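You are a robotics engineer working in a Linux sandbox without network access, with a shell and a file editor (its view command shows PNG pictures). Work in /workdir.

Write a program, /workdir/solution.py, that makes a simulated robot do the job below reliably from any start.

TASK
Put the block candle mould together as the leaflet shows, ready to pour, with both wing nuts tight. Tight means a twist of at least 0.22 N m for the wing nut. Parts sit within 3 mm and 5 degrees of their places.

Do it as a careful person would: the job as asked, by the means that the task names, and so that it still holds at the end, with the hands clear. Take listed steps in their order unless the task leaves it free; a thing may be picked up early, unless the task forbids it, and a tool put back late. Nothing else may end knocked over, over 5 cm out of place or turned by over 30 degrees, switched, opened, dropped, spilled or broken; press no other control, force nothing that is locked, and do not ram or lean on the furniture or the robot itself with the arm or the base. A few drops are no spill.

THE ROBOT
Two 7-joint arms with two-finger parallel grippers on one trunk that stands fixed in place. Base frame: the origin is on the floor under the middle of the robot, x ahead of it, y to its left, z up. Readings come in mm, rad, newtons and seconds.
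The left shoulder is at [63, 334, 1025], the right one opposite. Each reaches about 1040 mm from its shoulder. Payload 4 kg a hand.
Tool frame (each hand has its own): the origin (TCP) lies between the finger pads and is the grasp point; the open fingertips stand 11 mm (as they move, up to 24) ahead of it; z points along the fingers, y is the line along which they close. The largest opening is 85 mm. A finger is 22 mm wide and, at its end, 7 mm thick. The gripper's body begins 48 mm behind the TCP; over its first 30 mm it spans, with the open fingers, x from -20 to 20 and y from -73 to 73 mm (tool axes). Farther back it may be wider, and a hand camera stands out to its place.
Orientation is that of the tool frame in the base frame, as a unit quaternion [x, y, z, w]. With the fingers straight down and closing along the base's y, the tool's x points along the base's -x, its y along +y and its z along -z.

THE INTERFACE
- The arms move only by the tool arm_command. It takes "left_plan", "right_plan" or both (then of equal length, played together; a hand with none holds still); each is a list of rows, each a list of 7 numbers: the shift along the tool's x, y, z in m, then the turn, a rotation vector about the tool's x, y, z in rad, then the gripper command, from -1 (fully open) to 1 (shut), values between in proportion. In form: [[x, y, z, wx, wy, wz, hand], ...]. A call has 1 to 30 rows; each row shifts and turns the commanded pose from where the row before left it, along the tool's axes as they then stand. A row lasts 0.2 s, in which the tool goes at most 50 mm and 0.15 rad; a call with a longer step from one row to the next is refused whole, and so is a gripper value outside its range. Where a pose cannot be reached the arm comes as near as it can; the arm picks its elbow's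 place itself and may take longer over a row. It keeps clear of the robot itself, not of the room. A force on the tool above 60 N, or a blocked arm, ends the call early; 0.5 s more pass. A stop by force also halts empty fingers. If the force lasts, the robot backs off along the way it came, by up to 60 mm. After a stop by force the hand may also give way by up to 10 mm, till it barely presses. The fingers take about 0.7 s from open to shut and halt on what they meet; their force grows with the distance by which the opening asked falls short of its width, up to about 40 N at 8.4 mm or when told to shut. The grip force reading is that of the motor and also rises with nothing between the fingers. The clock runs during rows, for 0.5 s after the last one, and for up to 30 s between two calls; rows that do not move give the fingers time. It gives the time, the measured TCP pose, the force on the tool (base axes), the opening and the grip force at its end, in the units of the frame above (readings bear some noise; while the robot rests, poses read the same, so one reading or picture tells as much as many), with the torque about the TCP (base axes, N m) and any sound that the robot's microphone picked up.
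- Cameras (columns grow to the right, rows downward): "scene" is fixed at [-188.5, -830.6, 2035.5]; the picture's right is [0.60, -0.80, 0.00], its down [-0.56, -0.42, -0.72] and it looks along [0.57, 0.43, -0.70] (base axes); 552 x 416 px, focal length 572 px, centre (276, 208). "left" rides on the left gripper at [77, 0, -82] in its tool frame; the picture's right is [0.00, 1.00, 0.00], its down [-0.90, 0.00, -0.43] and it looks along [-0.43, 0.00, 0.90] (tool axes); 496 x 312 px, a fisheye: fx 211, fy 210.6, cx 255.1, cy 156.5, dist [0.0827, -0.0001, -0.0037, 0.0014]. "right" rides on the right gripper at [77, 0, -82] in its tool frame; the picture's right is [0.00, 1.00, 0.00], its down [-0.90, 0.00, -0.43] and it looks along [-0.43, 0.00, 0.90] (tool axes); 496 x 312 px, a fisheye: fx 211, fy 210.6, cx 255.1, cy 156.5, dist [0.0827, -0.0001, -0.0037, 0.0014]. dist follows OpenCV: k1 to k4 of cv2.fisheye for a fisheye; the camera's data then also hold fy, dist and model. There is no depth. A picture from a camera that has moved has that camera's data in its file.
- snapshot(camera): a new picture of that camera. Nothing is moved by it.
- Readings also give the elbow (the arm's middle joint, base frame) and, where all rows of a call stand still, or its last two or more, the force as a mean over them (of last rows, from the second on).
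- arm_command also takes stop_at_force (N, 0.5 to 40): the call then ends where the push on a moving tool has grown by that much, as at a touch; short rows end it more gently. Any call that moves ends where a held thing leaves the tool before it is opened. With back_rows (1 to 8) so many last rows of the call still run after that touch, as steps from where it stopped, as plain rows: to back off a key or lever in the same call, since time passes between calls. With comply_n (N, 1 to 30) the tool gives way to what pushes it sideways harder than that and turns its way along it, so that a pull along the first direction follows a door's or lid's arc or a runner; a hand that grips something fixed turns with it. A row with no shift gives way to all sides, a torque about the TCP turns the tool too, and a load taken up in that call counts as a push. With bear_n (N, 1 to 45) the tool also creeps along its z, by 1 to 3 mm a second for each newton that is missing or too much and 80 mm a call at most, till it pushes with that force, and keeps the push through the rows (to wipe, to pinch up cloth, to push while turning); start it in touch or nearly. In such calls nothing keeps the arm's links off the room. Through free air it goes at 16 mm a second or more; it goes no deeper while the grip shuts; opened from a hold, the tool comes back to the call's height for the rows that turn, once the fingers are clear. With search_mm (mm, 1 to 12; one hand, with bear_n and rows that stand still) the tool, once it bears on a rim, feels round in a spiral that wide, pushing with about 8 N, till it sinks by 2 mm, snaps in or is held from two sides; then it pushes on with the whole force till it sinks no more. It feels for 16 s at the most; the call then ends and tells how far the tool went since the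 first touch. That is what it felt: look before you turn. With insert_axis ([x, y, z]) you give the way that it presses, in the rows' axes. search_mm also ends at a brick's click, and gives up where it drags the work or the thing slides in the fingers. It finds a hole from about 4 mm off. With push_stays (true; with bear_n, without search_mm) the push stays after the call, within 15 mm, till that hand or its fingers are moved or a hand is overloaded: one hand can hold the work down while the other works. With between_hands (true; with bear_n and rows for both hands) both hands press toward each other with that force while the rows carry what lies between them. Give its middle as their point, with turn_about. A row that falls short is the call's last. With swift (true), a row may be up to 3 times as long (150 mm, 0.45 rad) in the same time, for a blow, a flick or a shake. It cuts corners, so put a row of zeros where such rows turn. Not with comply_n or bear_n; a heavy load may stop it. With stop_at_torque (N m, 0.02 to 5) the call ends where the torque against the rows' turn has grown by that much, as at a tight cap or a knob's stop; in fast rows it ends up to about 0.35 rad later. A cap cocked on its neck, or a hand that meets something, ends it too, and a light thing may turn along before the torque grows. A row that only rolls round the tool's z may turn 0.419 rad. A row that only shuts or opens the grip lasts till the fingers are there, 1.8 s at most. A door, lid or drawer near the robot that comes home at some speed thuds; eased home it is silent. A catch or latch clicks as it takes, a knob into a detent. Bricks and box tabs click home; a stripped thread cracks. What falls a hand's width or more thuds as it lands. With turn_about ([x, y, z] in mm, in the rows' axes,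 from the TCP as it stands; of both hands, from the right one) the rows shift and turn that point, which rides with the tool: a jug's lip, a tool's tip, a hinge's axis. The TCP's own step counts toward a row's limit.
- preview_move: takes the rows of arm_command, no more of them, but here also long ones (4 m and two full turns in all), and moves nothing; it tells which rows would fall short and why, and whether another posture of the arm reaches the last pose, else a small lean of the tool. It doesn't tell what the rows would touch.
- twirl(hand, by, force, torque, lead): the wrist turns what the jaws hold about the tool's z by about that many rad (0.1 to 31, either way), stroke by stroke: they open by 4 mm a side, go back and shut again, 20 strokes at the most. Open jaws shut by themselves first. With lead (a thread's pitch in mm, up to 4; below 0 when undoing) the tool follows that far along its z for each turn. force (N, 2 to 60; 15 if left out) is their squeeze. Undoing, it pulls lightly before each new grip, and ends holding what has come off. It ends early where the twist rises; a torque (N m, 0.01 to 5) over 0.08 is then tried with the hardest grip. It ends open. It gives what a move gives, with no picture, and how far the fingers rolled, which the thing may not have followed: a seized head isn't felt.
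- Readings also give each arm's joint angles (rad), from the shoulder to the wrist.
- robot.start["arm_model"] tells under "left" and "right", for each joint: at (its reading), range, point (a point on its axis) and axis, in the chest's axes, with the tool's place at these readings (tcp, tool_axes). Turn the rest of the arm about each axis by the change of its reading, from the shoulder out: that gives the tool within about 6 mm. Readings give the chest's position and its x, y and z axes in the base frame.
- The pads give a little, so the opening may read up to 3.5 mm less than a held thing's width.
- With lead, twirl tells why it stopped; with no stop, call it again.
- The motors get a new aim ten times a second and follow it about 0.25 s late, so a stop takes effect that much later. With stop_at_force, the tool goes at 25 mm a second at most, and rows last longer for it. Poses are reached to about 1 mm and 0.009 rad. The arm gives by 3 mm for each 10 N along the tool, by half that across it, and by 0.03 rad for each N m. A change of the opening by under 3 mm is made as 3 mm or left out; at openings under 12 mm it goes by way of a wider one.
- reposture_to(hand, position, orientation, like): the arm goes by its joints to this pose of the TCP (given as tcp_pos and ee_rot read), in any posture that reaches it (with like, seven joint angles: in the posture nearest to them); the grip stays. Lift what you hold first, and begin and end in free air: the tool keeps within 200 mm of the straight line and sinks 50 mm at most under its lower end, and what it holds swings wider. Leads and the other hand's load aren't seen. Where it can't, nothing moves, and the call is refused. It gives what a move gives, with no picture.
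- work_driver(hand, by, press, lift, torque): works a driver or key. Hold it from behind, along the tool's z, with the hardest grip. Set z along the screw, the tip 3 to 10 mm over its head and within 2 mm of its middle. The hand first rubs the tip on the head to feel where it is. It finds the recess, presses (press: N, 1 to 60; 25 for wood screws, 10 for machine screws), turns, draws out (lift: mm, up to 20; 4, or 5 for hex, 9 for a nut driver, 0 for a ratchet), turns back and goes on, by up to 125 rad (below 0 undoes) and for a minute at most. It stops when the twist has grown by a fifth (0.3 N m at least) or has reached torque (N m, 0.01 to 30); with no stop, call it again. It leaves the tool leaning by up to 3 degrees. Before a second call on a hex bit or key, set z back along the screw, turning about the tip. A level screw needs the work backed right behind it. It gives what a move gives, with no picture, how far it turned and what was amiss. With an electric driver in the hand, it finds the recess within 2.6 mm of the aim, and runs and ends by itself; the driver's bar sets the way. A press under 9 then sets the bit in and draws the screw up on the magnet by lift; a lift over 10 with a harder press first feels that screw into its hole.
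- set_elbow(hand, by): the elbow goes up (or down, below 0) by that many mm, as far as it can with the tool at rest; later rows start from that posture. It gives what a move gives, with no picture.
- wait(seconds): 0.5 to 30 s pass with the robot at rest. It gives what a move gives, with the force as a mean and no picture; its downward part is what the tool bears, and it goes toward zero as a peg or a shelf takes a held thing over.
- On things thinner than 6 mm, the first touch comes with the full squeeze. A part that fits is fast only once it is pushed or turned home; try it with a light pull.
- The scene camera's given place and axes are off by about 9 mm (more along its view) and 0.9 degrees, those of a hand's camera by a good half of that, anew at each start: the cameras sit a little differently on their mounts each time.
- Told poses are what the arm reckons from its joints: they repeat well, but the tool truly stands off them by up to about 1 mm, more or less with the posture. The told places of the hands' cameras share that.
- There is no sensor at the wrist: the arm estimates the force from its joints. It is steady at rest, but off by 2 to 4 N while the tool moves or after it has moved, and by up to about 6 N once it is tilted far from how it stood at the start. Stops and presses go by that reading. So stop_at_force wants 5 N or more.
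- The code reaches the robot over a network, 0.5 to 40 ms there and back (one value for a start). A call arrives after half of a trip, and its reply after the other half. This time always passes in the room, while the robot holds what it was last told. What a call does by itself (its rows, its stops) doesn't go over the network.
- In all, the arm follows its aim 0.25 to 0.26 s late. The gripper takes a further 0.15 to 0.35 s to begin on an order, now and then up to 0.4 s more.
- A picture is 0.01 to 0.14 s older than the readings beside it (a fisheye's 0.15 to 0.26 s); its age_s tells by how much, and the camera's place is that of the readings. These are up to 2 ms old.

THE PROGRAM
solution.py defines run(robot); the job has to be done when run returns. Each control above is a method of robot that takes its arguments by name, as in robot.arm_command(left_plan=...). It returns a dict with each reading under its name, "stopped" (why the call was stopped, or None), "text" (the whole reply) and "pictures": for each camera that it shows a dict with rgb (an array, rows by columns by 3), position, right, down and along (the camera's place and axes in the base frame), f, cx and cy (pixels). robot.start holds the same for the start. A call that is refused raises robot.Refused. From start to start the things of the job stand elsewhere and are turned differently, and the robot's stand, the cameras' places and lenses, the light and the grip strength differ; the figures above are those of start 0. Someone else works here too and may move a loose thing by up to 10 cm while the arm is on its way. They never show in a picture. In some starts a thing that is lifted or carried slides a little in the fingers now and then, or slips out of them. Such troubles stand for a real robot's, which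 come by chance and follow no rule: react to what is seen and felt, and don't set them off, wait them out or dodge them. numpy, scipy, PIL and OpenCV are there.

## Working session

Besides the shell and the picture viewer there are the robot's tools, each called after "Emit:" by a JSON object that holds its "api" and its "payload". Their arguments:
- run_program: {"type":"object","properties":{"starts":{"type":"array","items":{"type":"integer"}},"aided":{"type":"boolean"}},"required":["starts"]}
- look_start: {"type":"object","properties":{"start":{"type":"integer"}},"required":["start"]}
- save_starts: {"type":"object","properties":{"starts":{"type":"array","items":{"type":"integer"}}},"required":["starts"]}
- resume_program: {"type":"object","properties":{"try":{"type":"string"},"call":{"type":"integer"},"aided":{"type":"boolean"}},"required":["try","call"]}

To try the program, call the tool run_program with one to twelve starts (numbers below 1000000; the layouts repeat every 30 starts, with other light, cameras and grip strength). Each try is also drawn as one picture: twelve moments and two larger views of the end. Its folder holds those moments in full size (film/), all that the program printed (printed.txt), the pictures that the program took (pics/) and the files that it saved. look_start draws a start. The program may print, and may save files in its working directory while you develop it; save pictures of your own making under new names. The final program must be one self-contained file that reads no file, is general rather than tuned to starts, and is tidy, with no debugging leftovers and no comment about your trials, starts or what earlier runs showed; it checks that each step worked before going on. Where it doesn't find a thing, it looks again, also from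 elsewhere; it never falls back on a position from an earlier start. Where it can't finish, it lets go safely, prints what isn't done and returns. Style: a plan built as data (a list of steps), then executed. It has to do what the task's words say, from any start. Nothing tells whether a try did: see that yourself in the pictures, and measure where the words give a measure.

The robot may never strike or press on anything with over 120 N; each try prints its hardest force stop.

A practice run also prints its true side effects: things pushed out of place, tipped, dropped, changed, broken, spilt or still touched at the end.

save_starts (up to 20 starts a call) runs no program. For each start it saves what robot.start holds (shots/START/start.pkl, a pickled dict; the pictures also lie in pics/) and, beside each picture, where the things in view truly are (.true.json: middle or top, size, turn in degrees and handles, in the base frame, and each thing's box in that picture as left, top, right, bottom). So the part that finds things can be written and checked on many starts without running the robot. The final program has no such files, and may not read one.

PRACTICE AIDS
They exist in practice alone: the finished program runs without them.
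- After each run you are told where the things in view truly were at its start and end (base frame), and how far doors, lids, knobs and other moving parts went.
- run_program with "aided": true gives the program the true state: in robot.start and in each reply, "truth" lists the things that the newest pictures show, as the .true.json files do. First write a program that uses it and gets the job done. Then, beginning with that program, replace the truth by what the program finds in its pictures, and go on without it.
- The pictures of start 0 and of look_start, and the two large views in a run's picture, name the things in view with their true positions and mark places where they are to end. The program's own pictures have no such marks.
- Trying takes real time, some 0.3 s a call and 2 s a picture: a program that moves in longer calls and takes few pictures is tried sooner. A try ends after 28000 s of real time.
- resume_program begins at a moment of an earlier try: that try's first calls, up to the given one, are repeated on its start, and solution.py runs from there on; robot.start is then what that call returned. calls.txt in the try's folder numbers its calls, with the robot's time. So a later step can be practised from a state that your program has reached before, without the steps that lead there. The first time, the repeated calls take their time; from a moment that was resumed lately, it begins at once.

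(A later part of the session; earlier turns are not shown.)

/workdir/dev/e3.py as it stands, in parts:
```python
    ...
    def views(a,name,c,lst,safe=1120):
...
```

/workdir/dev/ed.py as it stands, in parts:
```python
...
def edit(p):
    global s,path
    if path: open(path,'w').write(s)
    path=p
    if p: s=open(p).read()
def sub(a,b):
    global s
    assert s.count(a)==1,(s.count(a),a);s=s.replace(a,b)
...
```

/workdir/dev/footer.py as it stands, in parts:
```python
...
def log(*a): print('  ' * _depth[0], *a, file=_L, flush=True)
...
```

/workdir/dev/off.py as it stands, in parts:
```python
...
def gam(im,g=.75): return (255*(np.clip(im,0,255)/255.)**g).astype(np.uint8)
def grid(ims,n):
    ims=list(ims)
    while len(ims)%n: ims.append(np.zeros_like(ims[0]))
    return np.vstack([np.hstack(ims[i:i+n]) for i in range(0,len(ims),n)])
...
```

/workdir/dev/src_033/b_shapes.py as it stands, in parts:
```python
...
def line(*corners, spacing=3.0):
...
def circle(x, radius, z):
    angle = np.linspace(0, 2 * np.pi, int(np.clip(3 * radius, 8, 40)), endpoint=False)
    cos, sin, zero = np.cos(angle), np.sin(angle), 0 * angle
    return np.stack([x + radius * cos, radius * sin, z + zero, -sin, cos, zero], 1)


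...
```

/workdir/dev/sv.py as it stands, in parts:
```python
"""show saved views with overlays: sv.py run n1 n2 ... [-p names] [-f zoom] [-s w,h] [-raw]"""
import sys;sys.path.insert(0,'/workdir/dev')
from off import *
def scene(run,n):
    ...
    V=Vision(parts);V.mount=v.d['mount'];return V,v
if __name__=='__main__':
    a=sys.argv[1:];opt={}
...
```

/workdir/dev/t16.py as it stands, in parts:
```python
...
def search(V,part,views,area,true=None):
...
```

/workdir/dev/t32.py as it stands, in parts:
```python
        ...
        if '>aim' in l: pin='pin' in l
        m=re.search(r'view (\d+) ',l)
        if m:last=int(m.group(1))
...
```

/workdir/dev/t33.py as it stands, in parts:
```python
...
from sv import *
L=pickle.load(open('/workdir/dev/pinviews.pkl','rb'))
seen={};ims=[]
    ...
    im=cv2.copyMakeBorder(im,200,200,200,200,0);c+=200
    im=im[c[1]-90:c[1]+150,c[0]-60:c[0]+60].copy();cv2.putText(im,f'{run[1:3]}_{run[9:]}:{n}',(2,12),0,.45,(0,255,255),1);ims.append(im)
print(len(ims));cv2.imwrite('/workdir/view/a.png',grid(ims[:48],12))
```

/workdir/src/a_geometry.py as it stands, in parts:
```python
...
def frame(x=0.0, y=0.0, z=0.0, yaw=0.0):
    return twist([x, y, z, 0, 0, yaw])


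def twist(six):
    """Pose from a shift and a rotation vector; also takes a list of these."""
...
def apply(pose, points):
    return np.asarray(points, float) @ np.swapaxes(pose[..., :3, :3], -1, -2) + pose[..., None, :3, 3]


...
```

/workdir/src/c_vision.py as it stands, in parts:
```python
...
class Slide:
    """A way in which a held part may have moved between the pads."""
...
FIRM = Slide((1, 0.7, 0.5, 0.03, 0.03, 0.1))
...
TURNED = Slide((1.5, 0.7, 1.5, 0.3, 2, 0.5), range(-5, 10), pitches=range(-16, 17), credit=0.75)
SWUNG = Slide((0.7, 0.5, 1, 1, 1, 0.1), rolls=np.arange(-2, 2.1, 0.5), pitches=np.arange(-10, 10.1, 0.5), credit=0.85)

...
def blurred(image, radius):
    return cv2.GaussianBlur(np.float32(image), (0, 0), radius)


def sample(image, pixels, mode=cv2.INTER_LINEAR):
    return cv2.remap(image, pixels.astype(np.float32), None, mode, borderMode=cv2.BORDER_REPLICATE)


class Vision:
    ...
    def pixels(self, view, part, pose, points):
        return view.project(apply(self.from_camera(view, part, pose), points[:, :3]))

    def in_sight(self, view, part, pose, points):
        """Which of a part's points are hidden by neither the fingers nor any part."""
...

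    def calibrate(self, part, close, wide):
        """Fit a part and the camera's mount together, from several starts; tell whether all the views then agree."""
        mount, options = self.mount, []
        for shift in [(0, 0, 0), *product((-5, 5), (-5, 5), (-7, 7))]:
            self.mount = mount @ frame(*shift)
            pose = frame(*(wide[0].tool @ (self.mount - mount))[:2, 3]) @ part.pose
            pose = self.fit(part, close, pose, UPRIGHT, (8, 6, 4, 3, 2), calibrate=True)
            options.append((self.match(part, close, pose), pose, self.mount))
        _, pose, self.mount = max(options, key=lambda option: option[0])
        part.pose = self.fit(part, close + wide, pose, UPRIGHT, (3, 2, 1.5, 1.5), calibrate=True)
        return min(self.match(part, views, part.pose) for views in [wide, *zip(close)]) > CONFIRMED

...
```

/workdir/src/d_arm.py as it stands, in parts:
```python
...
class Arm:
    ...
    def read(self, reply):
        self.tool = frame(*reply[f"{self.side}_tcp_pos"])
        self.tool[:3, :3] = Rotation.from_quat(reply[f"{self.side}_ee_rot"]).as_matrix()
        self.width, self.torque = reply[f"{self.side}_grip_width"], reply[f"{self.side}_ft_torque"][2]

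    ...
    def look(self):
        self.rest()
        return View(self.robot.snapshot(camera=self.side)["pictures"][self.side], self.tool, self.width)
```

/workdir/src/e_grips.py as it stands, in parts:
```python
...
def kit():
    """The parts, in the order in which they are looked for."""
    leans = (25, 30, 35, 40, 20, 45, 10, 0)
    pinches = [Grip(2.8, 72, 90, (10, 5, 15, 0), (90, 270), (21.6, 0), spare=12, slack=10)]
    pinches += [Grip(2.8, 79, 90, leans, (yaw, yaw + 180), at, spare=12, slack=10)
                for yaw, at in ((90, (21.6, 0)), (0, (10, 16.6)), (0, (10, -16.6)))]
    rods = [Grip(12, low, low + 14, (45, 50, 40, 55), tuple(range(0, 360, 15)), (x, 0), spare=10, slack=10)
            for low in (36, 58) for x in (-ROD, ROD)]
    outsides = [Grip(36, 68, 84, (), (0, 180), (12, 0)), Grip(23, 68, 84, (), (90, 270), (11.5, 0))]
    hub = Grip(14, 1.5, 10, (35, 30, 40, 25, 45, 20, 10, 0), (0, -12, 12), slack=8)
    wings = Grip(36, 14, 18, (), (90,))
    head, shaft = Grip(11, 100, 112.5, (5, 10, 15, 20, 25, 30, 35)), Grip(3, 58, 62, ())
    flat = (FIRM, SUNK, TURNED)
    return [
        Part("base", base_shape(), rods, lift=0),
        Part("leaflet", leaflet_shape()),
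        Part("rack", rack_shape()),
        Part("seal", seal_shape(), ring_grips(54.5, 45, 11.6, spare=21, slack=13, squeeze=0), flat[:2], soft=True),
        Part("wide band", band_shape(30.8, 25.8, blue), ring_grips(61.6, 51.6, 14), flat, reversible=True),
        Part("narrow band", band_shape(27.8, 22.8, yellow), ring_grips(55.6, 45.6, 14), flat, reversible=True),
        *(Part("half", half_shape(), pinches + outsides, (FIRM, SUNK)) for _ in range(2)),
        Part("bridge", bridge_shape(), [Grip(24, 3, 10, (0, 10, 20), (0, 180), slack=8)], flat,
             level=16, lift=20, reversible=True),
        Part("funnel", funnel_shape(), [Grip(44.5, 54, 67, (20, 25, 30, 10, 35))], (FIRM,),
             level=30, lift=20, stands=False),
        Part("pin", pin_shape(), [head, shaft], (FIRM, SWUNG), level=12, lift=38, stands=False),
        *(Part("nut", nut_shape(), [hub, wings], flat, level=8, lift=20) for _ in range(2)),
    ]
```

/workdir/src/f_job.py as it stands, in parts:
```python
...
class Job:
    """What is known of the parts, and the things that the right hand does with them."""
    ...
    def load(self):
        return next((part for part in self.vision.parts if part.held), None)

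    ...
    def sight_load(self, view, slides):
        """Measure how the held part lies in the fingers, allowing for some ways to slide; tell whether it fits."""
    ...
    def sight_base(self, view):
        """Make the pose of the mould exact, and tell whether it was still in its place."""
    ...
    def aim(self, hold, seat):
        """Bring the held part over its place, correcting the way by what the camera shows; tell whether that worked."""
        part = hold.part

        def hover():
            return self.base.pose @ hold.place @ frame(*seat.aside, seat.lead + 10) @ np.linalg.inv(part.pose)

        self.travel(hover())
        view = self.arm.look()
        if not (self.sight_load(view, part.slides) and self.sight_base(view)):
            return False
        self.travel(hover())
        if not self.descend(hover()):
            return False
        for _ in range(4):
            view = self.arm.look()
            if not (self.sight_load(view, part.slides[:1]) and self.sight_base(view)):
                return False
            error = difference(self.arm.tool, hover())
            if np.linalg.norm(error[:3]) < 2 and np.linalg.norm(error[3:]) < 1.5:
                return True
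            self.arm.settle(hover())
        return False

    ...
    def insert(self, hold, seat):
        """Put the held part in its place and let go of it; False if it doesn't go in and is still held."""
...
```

View /workdir/view/a.png

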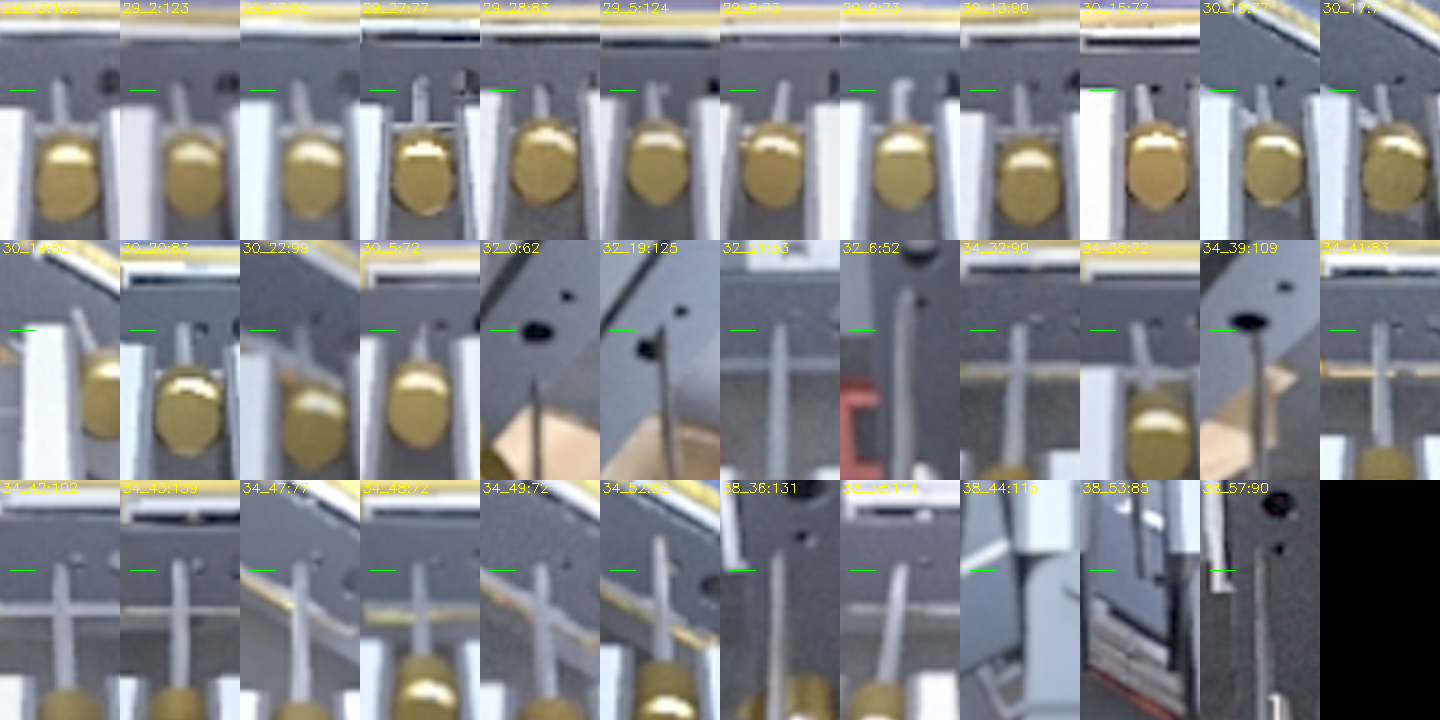

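```bash
cd /workdir && cat > dev/t34.py <<'E'
"""tip finder"""
import sys;sys.path.insert(0,'/workdir/dev')
from sv import *
def tip_fitted(self, part, view, pose, R0=3.0, TH=0.5, dbg=None):
    head = frame(*apply(pose, [(0, 0, 105)])[0])
    poses = head @ twist([(0, 0, 0, 0, pitch, 0) for pitch in np.arange(-14, 14.1, 0.25)]) @ np.linalg.inv(head) @ pose
    tips = self.pixels(view, part, poses, np.zeros((1, 3)))[:, 0]
    start, end = self.pixels(view, part, pose, np.array([(0, 0, 10), (0, 0, 0)]))
    along = (end - start) / np.linalg.norm(end - start)
    if (tips[-1] - tips[0]) @ along < 0:
        poses, tips = poses[::-1], tips[::-1]
    across = along[::-1] * (-1, 1)
    band = tips[:, None] + np.arange(-3.5, 3.6, 0.5)[:, None] * across
    prof = sample(blurred(view.image, 0.7), band).mean(2)
    # ridge: largest departure of the middle from the chord
    sides = prof[:, [0, -1]]
    ridge = np.maximum(prof[:, 3:-3].max(1) - sides.max(1), sides.min(1) - prof[:, 3:-3].min(1)).clip(0)
    seen = self.in_sight(view, part, pose, apply(np.linalg.inv(pose) @ poses, np.zeros((1, 3)))[:, 0])
    gain = (ridge / (ridge + R0) - TH) * seen + 0.05 * np.sign(len(tips) // 2 - np.arange(len(tips)))
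    if dbg is not None: dbg.append((ridge,seen))
    return poses[gain.cumsum().argmax()]
if __name__=='__main__':
  L=pickle.load(open('/workdir/dev/pinviews.pkl','rb'))
  seen={};ims=[]
  for run,n,_ in L: seen.setdefault(run,[]).append(n)
  sel=[(r,n) for r,ns in seen.items() if r[:3]>='032' for n in ns[:6]]+[('038_start57',n) for n in (95,96,113,114,116,118,120)]
  k=int(sys.argv[1])
  print(len(sel))
  for run,n in sel[48*k:48*k+48]:
    try: V,v=scene(run,n)
    except Exception as e: continue
    p=[q for q in V.parts if q.held][0]
    job=types.SimpleNamespace(vision=V,load=lambda:p,arm=types.SimpleNamespace(width=v.d['w']))
    Job.sight_load(job,v,p.slides)
    tip=V.pixels(v,p,p.pose,np.array([[0,0,0.]]))[0]
    new=tip_fitted(V,p,v,p.pose);t2=V.pixels(v,p,new,np.array([[0,0,0.]]))[0]
    im=gam(cv2.resize(v.image[...,::-1],None,fx=4,fy=4,interpolation=cv2.INTER_CUBIC),.6)
    c=np.int32((tip+.5)*4);cv2.line(im,(c[0]-50,c[1]),(c[0]-25,c[1]),(0,255,0),1)
    d=np.int32((t2+.5)*4);cv2.line(im,(d[0]+50,d[1]),(d[0]+15,d[1]),(0,0,255),1)
    im=cv2.copyMakeBorder(im,200,200,200,200,0);c+=200
    im=im[c[1]-110:c[1]+130,c[0]-60:c[0]+60].copy();cv2.putText(im,f'{run[1:3]}_{run[9:]}:{n}',(2,12),0,.45,(0,255,255),1)
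    if im.shape[:2]==(240,120): ims.append(im)
  cv2.imwrite('/workdir/view/a.png',grid(ims,12))
E
python3 dev/t34.py 0; cp view/a.png view/b.png; python3 dev/t34.py 1
```

```text
71
71
```

View /workdir/view/b.png

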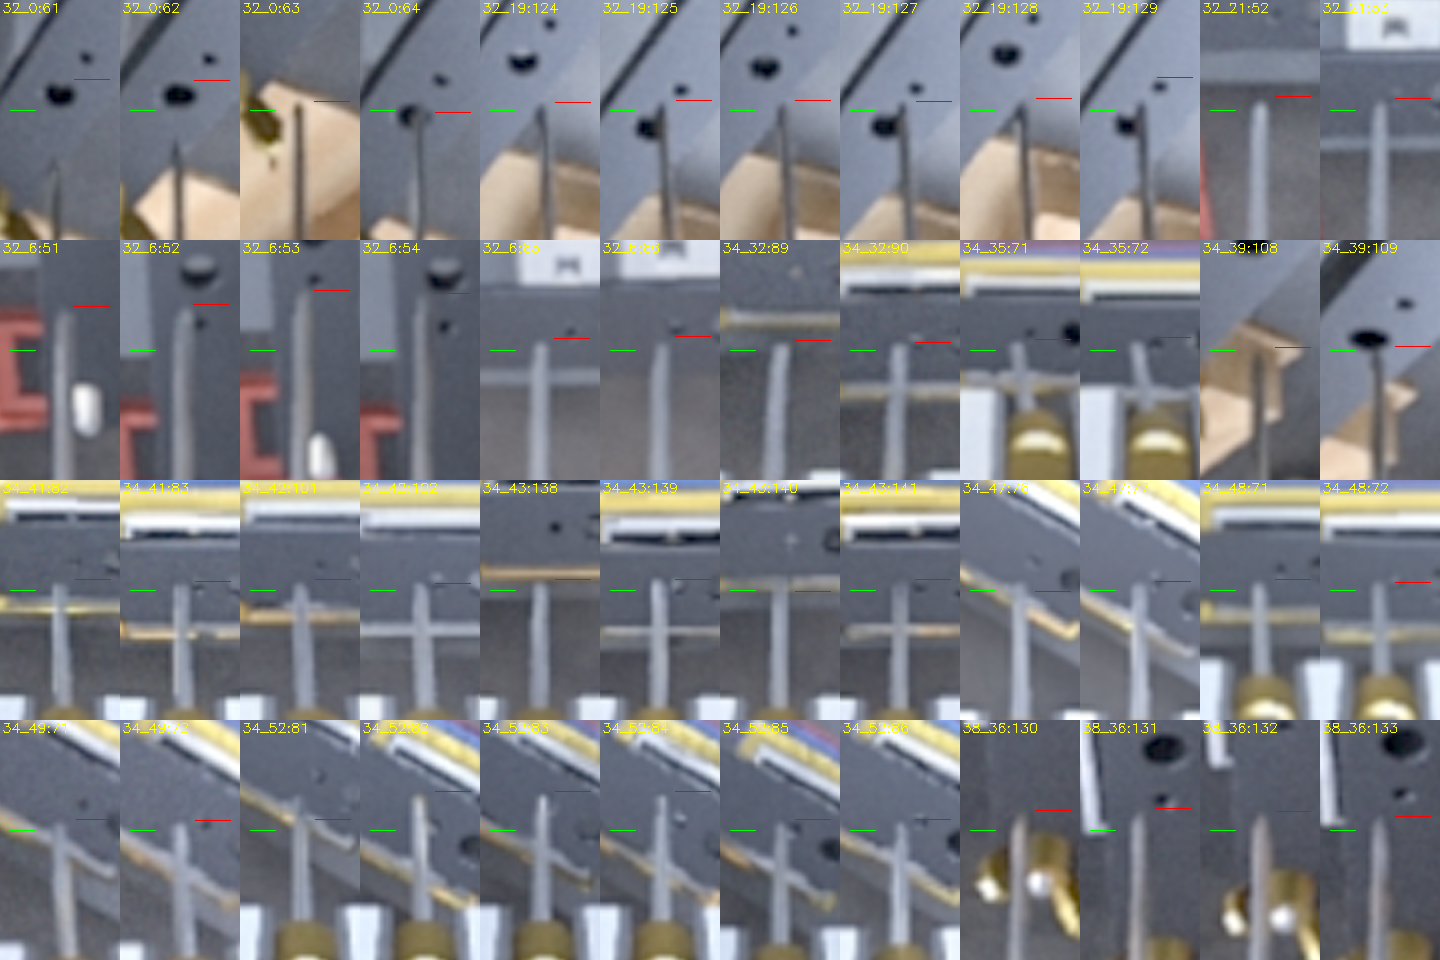

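View /workdir/view/a.png

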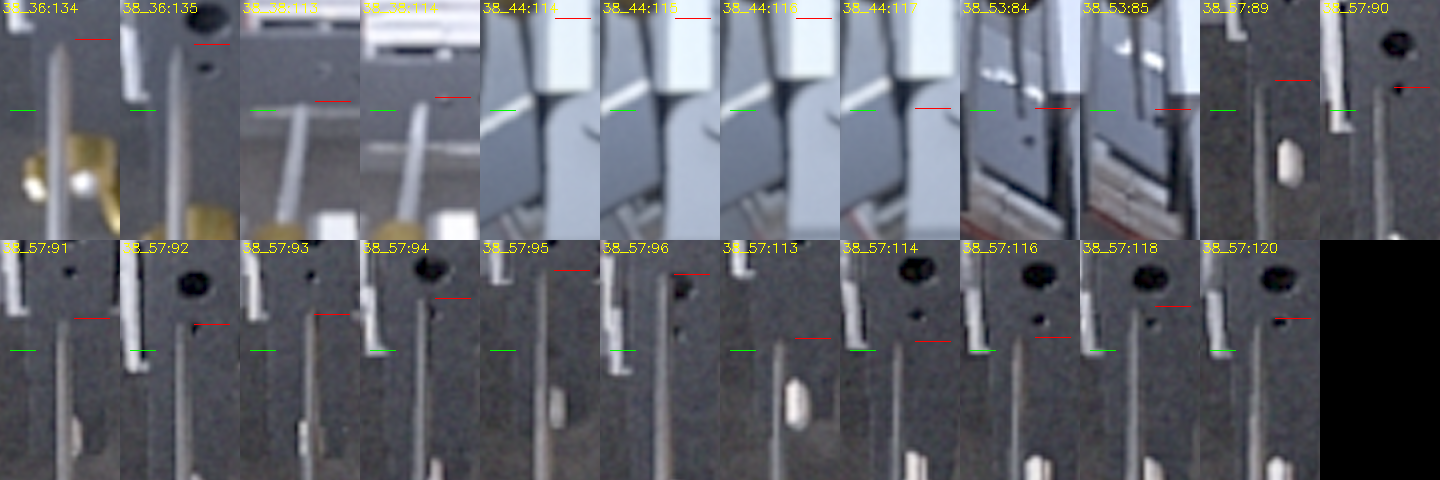

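```bash
cd /workdir && PYTHONPATH=dev python3 - <<'E'
import re
s=open('dev/t34.py').read()
s=s.replace("band = tips[:, None] + np.arange(-3.5, 3.6, 0.5)[:, None] * across","band = tips[:, None] + 2.2 * along + np.arange(-3.5, 3.6, 0.5)[:, None] * across")
s=s.replace("gain = (ridge / (ridge + R0) - TH) * seen + 0.05 * np.sign(len(tips) // 2 - np.arange(len(tips)))","gain = np.minimum(ridge / 3 - 1, 0.4) * seen + 0.05 * np.sign(len(tips) // 2 - np.arange(len(tips)))\n    print(view.name[14:],''.join('#' if k else '.' for k in seen[::4]),gain.cumsum().argmax()-len(tips)//2) if not seen.all() else 0")
s=s.replace("if im.shape[:2]==(240,120): ims.append(im)","if im.shape[:2]==(240,120) and np.linalg.norm(tip-t2)>1.2: ims.append(im)")
s=s.replace("sel[48*k:48*k+48]","sel")
open('dev/t34.py','w').write(s)
E
python3 dev/t34.py 0
```

```text
71
032_start0/v061.pkl ...............############## 16
032_start0/v062.pkl ...............############## 15
032_start0/v063.pkl ...............############## -1
032_start0/v064.pkl ...............############## -1
032_start19/v124.pkl ######.........############## -1
032_start19/v125.pkl ######.........############## 13
032_start19/v126.pkl ######.........############## -56
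032_start19/v127.pkl ######.........############## -1
032_start19/v128.pkl ######.........############## 2
032_start19/v129.pkl ######.........############## 16
032_start21/v052.pkl ...............############## 3
032_start21/v053.pkl ...............############## -1
032_start6/v051.pkl ...............############## 22
032_start6/v052.pkl ...............############## 23
032_start6/v053.pkl ...............############## 31
032_start6/v054.pkl ...............############## 29
032_start6/v065.pkl ...............############## 2
032_start6/v066.pkl ...............############## 4
034_start32/v089.pkl ####...........############## -1
034_start32/v090.pkl ####...........############## -1
034_start35/v071.pkl .....##........############## -1
034_start35/v072.pkl .....##........############## -35
034_start39/v108.pkl ...............############## 4
034_start39/v109.pkl ...............############## -1
034_start41/v082.pkl ...............############## -1
034_start41/v083.pkl ...............############## -1
034_start42/v101.pkl ...............############## -1
034_start42/v102.pkl ...............############## -1
034_start43/v138.pkl ...............############## -1
034_start43/v139.pkl ...............############## -1
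034_start43/v140.pkl ...............############## -1
034_start43/v141.pkl ...............############## -1
034_start47/v076.pkl ...............############## -1
034_start47/v077.pkl ...............############## -1
034_start48/v071.pkl ...............############## -1
034_start48/v072.pkl ...............############## -1
034_start49/v071.pkl ...............############## -1
034_start49/v072.pkl ...............############## -1
034_start52/v081.pkl ...............############## -1
034_start52/v082.pkl ...............############## 19
034_start52/v083.pkl ...............############## 19
034_start52/v084.pkl ...............############## 18
034_start52/v085.pkl ...............############## -1
034_start52/v086.pkl ...............############## -1
038_start36/v130.pkl ...............############## 7
038_start36/v131.pkl ...............############## 9
038_start36/v132.pkl ...............############## 6
038_start36/v133.pkl ...............############## 4
038_start36/v134.pkl ...............############## 41
038_start36/v135.pkl ...............############## 38
038_start38/v113.pkl #########......############## -1
038_start38/v114.pkl #########......############## -1
038_start44/v114.pkl ########..................... -56
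038_start44/v115.pkl ########..................... -56
038_start44/v116.pkl ##########................... -56
038_start44/v117.pkl ##########................... -56
038_start53/v084.pkl ............................. -1
038_start53/v085.pkl ............................. -1
038_start57/v089.pkl ...............############## 15
038_start57/v090.pkl ...............############## 11
038_start57/v091.pkl ...............############## 16
038_start57/v092.pkl ...............############## 12
038_start57/v093.pkl ...............############## 19
038_start57/v094.pkl ...............############## 30
038_start57/v095.pkl ...............############## 49
038_start57/v096.pkl ...............############## 46
038_start57/v113.pkl ...............############## 2
038_start57/v114.pkl ...............############## -1
038_start57/v116.pkl ...............############## 3
038_start57/v118.pkl ...............############## 25
038_start57/v120.pkl ...............############## 17
```

View /workdir/view/a.png

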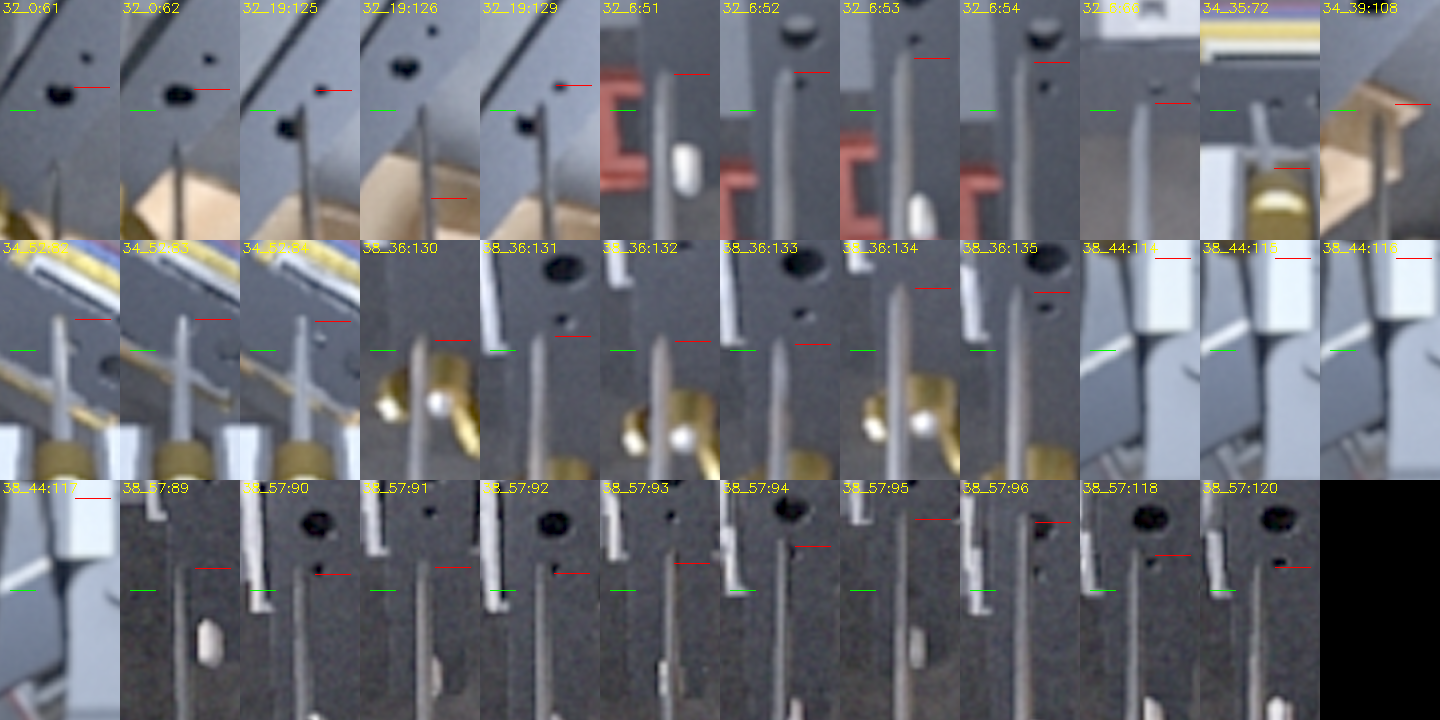

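```bash
cd /workdir && PYTHONPATH=dev python3 - <<'E'
s=open('dev/t34.py').read()
s=s.replace("seen = self.in_sight(view, part, pose, apply(np.linalg.inv(pose) @ poses, np.zeros((1, 3)))[:, 0])","seen = np.array([self.in_sight(view, part, p, circle(0, 1.6, 0)).any() for p in poses])")
s=s.replace("    return poses[gain.cumsum().argmax()]","    return poses[gain.cumsum().argmax()] if seen[len(seen) // 2] else pose")
open('dev/t34.py','w').write(s)
E
python3 dev/t34.py 0
```

```text
71
034_start35/v071.pkl ..########################### 2
034_start35/v072.pkl ..########################### 3
038_start44/v114.pkl ###############.............. -56
038_start44/v115.pkl ###############.............. -56
038_start44/v116.pkl #############................ -56
038_start44/v117.pkl #############................ -56
038_start53/v084.pkl ###############.............. 1
038_start53/v085.pkl ###############.............. -2
```

View /workdir/view/a.png

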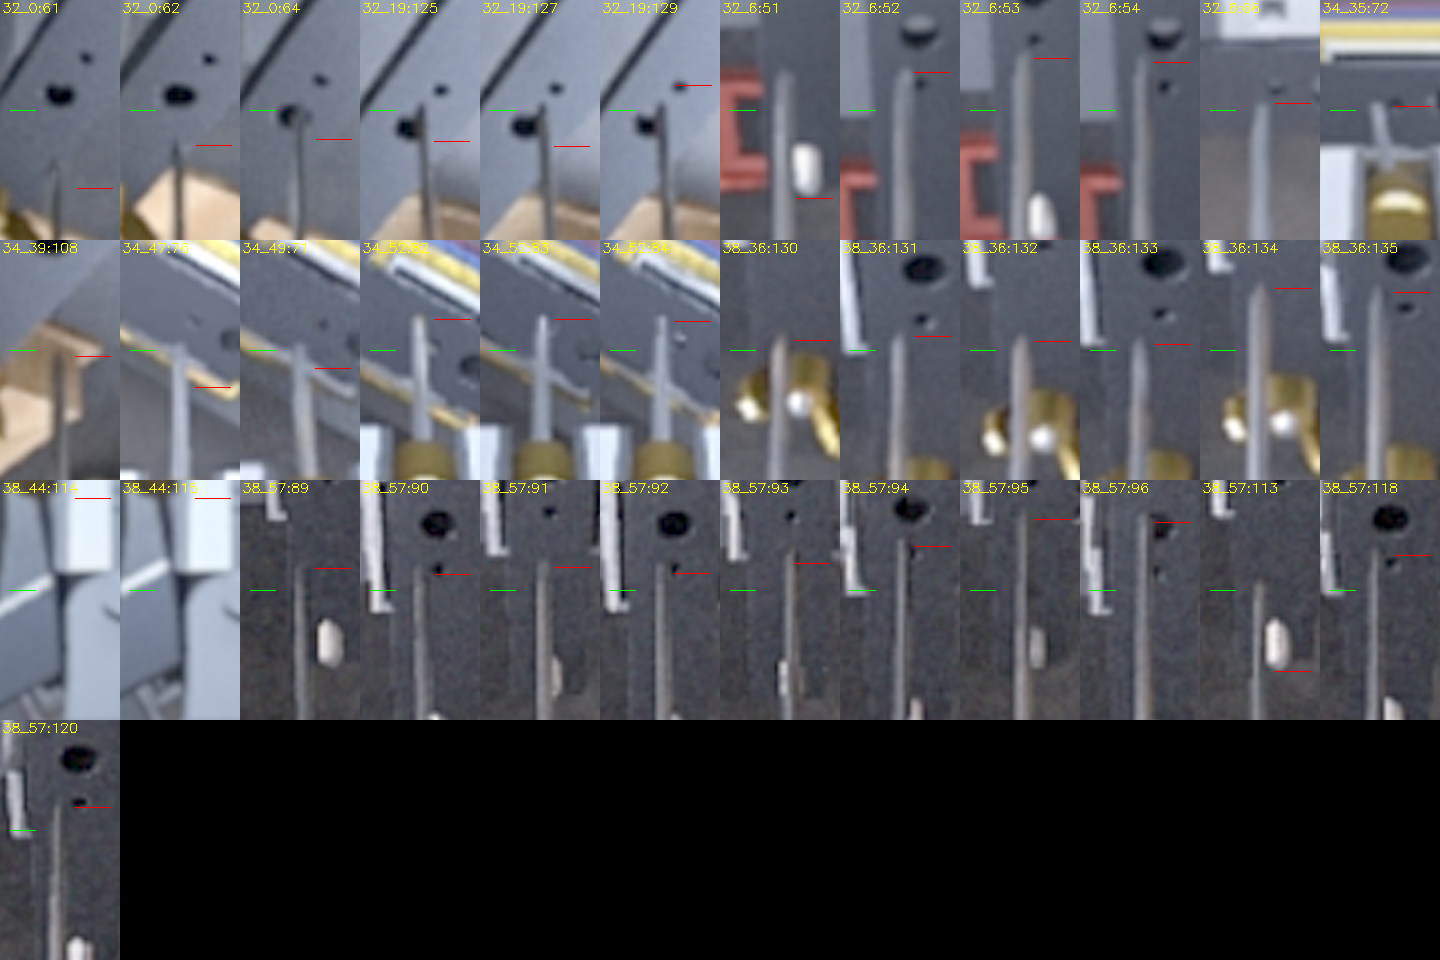

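```bash
cd /workdir && PYTHONPATH=dev python3 - <<'E'
s=open('dev/t34.py').read()
s=s.replace("gain = np.minimum(ridge / 3 - 1, 0.4) * seen","bow = np.ptp(prof - np.linspace(*sides.T, prof.shape[1]).T, axis=1)\n    gain = (0.4 * (ridge / 4).clip(0, 1) - (2 - bow / 2.5).clip(0, 1)) * seen")
s=s.replace("    return poses[gain.cumsum().argmax()] if seen[len(seen) // 2] else pose","    return poses[gain.cumsum().argmax()] if seen[len(seen) // 2:].all() else pose")
open('dev/t34.py','w').write(s)
E
python3 dev/t34.py 0
```

```text
71
034_start35/v071.pkl ..########################### 4
034_start35/v072.pkl ..########################### 3
038_start44/v114.pkl ###############.............. 0
038_start44/v115.pkl ###############.............. 0
038_start44/v116.pkl #############................ -1
038_start44/v117.pkl #############................ -1
038_start53/v084.pkl ###############.............. 1
038_start53/v085.pkl ###############.............. 3
```

View /workdir/view/a.png

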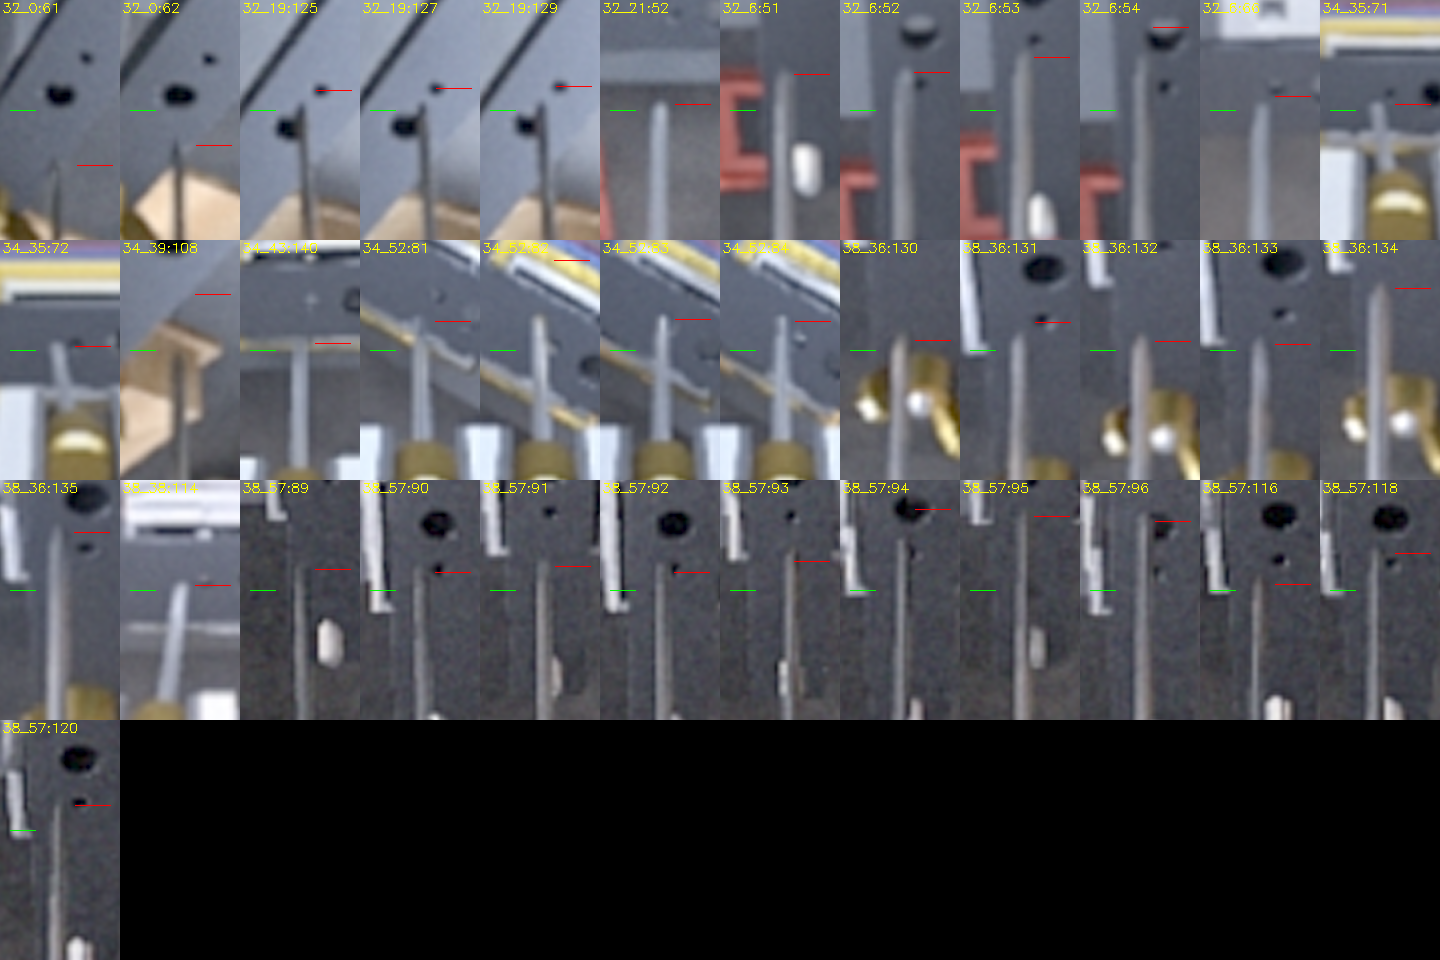

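```bash
cd /workdir && cat > dev/t34.py <<'E'
"""tip finder"""
import sys;sys.path.insert(0,'/workdir/dev')
from sv import *
import re
def swung(self, part, views):
        """The pose of the held pin, swung about its head till its shaft ends where it does in the pictures."""
        head, view = frame(*apply(part.pose, [(0, 0, 105)])[0]), views[-1]
        pitches = np.linspace(-14, 14, 113)
        poses = head @ twist(pitches[:, None] * (0, 0, 0, 0, 1, 0)) @ np.linalg.inv(head) @ part.pose
        if not all(self.in_sight(view, part, pose, circle(0, 1.6, 0)).any() for pose in poses[28::28]):
            return part.pose
        tips = self.pixels(view, part, poses, np.zeros((1, 3)))[:, 0]
        along = (tips[-1] - tips[0]) / np.linalg.norm(tips[-1] - tips[0])
        band = tips[:, None] + 2.2 * along + np.linspace(-3.5, 3.5, 15)[:, None] * along[::-1] * (-1, 1)
        gain = -0.05 * np.sign(pitches)
        for view in views:
            cuts = sample(blurred(view.image, 0.7), band).mean(2)
            middle, sides = cuts[:, 3:-3], cuts[:, [0, -1]]
            ridge = np.maximum(middle.max(1) - sides.max(1), sides.min(1) - middle.min(1))
            bow = np.ptp(cuts - np.linspace(*sides.T, 15).T, axis=1)
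            gain += 0.4 * (ridge / 4).clip(0, 1) - (2 - bow / 2.5).clip(0, 1) - BIAS
        return poses[gain.cumsum().argmax()]
BIAS=float(sys.argv[1])
groups=[]
for f in sorted(glob.glob('/workdir/runs/03[2-9]*/log.txt')):
    run=f.split('/')[-2];pin=False
    for l in open(f):
        if '>aim' in l:
            pin='pin' in l
            if pin: groups.append((run,[]))
        m=re.search(r'view (\d+) ',l)
        if m:last=int(m.group(1))
        if pin and l.strip().startswith('load True'): groups[-1][1].append(last)
ims=[]
for run,ns in groups:
    if len(ns)<2: continue
    V,v=scene(run,ns[1]);v0=scene(run,ns[0])[1]
    p=[q for q in V.parts if q.held][0]
    job=types.SimpleNamespace(vision=V,load=lambda:p,arm=types.SimpleNamespace(width=v.d['w']))
    Job.sight_load(job,v,p.slides[:1])
    tip=V.pixels(v,p,p.pose,np.array([[0,0,0.]]))[0]
    new=swung(V,p,[v0,v]);t2=V.pixels(v,p,new,np.array([[0,0,0.]]))[0]
    im=gam(cv2.resize(v.image[...,::-1],None,fx=4,fy=4,interpolation=cv2.INTER_CUBIC),.6)
    c=np.int32((tip+.5)*4);cv2.line(im,(c[0]-50,c[1]),(c[0]-25,c[1]),(0,255,0),1)
    d=np.int32((t2+.5)*4);cv2.line(im,(d[0]+50,d[1]),(d[0]+15,d[1]),(0,0,255),1)
    im=cv2.copyMakeBorder(im,200,200,200,200,0);c+=200
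    im=im[c[1]-110:c[1]+130,c[0]-60:c[0]+60].copy();cv2.putText(im,f'{run[1:3]}_{run[9:]}:{ns[1]}',(2,12),0,.45,(0,255,255),1)
    if im.shape[:2]==(240,120): ims.append(im)
cv2.imwrite('/workdir/view/a.png',grid(ims,12))
E
python3 dev/t34.py 0.1
```

```text
(no output)
```

View /workdir/view/a.png

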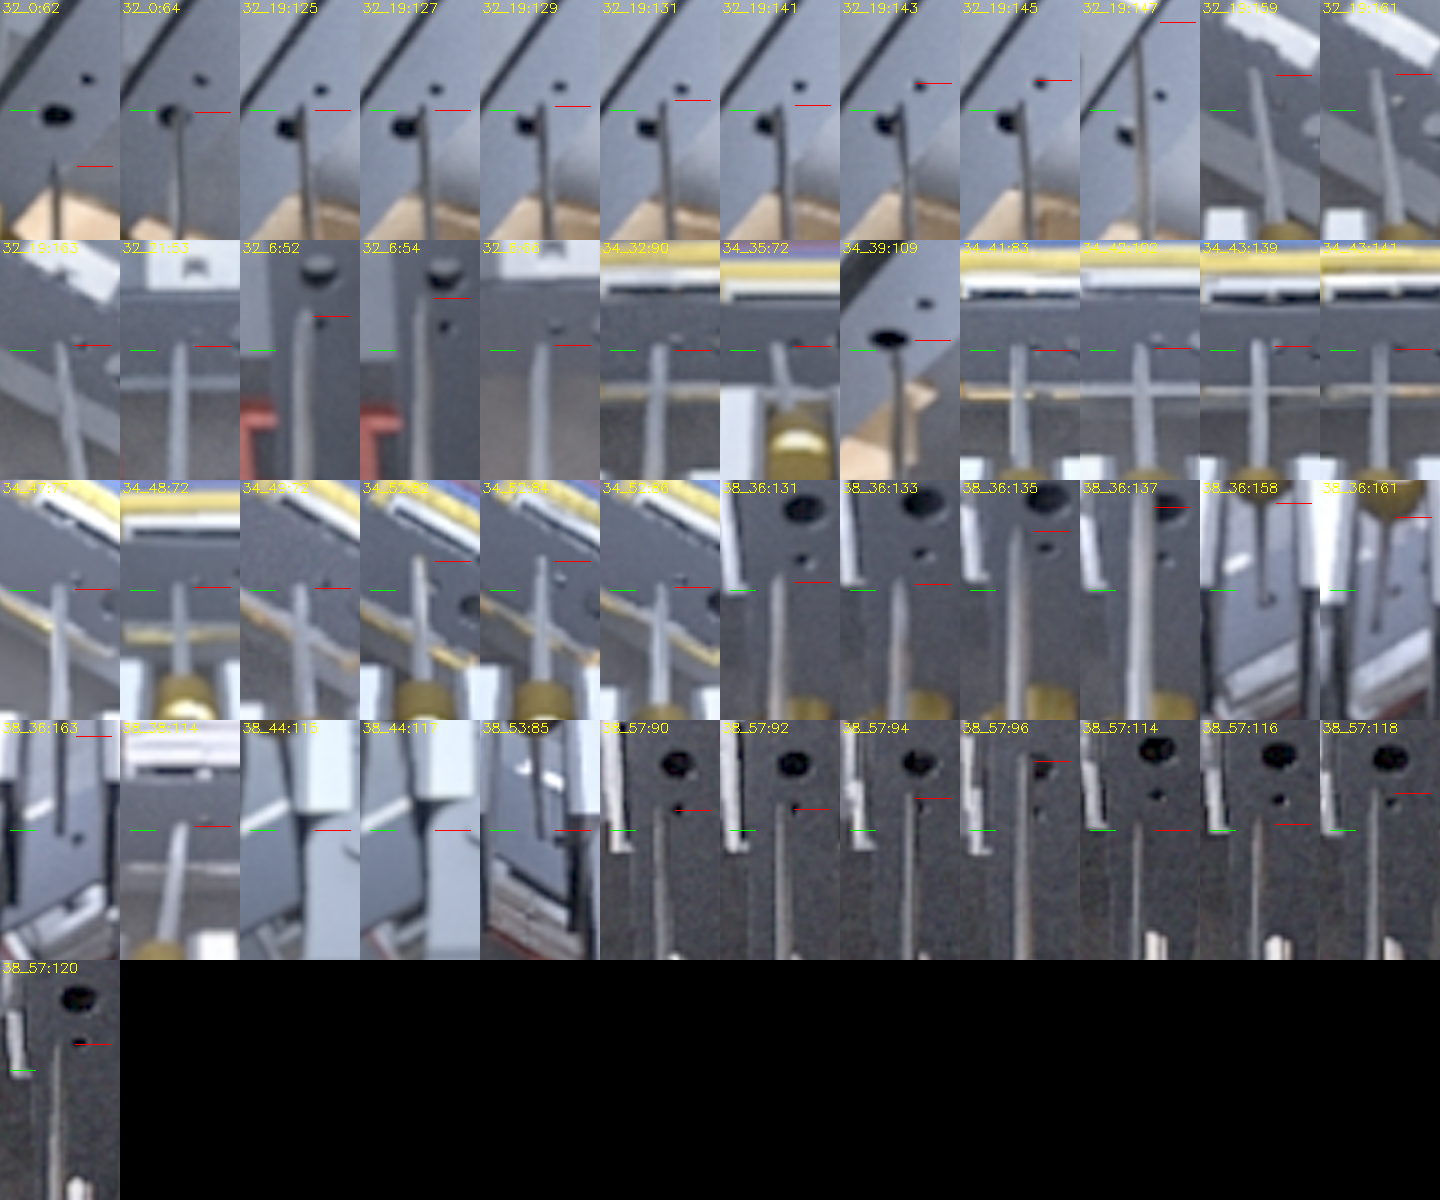

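```bash
cd /workdir && cat dev/ed.py; PYTHONPATH=dev python3 - <<'E'
from ed import *
edit('c_vision')
sub('''SWUNG = Slide((0.7, 0.5, 1, 1, 1, 0.1), rolls=np.arange(-2, 2.1, 0.5), pitches=np.arange(-10, 10.1, 0.5), credit=0.85)''',
'''ROLLED = Slide((1.5, 0.5, 1, 1, 0.1, 0.1), rolls=np.arange(-2, 2.1, 0.5), credit=0.85)''')
sub('''    def calibrate(self, part, close, wide):''','''    def swung(self, part, views):
        """The held pin's pose, swung about its head so that its shaft ends where it does in some views."""
        view, head = views[-1], frame(*apply(part.pose, [(0, 0, 105)])[0])
        start, end = self.pixels(view, part, part.pose, np.array([(0, 0, 10), (0, 0, 0)]))
        along = (end - start) / np.linalg.norm(end - start)
        pitches = np.linspace(-14, 14, 113)[:, None] * (0, 0, 0, 0, -np.sign(along[1]), 0)
        poses = head @ twist(pitches) @ np.linalg.inv(head) @ part.pose          # from short to long in the picture
        if not all(self.in_sight(view, part, pose, circle(0, 1.6, 0)).any() for pose in poses[42::14]):
            return part.pose
        tips = self.pixels(view, part, poses, np.zeros((1, 3))) + 2.2 * along    # blur makes it look longer
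        gain = -0.05 * np.sign(np.arange(-56, 57))
        for view in views:
            cuts = sample(blurred(view.image, 0.7), tips + np.outer(np.linspace(-3.5, 3.5, 15), (-along[1], along[0])))
            middle, sides = cuts[:, 3:-3].mean(2), cuts[:, [0, -1]].mean(2)
            ridge = np.maximum(middle.max(1) - sides.max(1), sides.min(1) - middle.min(1))
            bow = np.ptp(cuts.mean(2) - np.linspace(*sides.T, 15).T, axis=1)
            gain += (ridge / 10).clip(0, 0.4) - (2 - bow / 2.5).clip(0, 1) - 0.1
        return poses[gain.cumsum().argmax()]

    def calibrate(self, part, close, wide):''')
edit('e_grips')
sub("(FIRM, SWUNG)","(FIRM, ROLLED)")
edit('f_job')
sub('''        view = self.arm.look()
        if not (self.sight_load(view, part.slides) and self.sight_base(view)):
            return False''','''        views = [self.arm.look()]
        if not (self.sight_load(views[0], part.slides) and self.sight_base(views[0])):
            return False''')
sub('''            view = self.arm.look()
            if not (self.sight_load(view, part.slides[:1]) and self.sight_base(view)):
                return False
''','''            views.append(self.arm.look())
            if not (self.sight_load(views[-1], part.slides[:1]) and self.sight_base(views[-1])):
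                return False
            if seat.swings:
                part.pose = self.vision.swung(part, views)
''')
edit(None)
s=open('dev/t34.py').read()
s=s.replace("new=swung(V,p,[v0,v])","new=V.swung(p,[v0,v])")
open('dev/t34.py','w').write(s)
E
python3 dev/t34.py 0.1; grep -il "def ik\|arm_model" dev/*.py
```

```text
"""tiny editor: edit(path); sub(a,b); between(a,b,new); edit(None) saves"""
path=None
def edit(p):
    global s,path
    if path: open(path,'w').write(s)
    path=p
    if p: s=open(p).read()
def sub(a,b):
    global s
    assert s.count(a)==1,(s.count(a),a);s=s.replace(a,b)
def between(a,b,new):
    global s
    i=s.index(a);j=s.index(b,i) if b else len(s);s=s[:i]+new+s[j:]Traceback (most recent call last):
  File "<stdin>", line 2, in <module>
  File "/workdir/dev/ed.py", line 7, in edit
    if p: s=open(p).read()
            ~~~~^^^
FileNotFoundError: [Errno 2] No such file or directory: 'c_vision'
```

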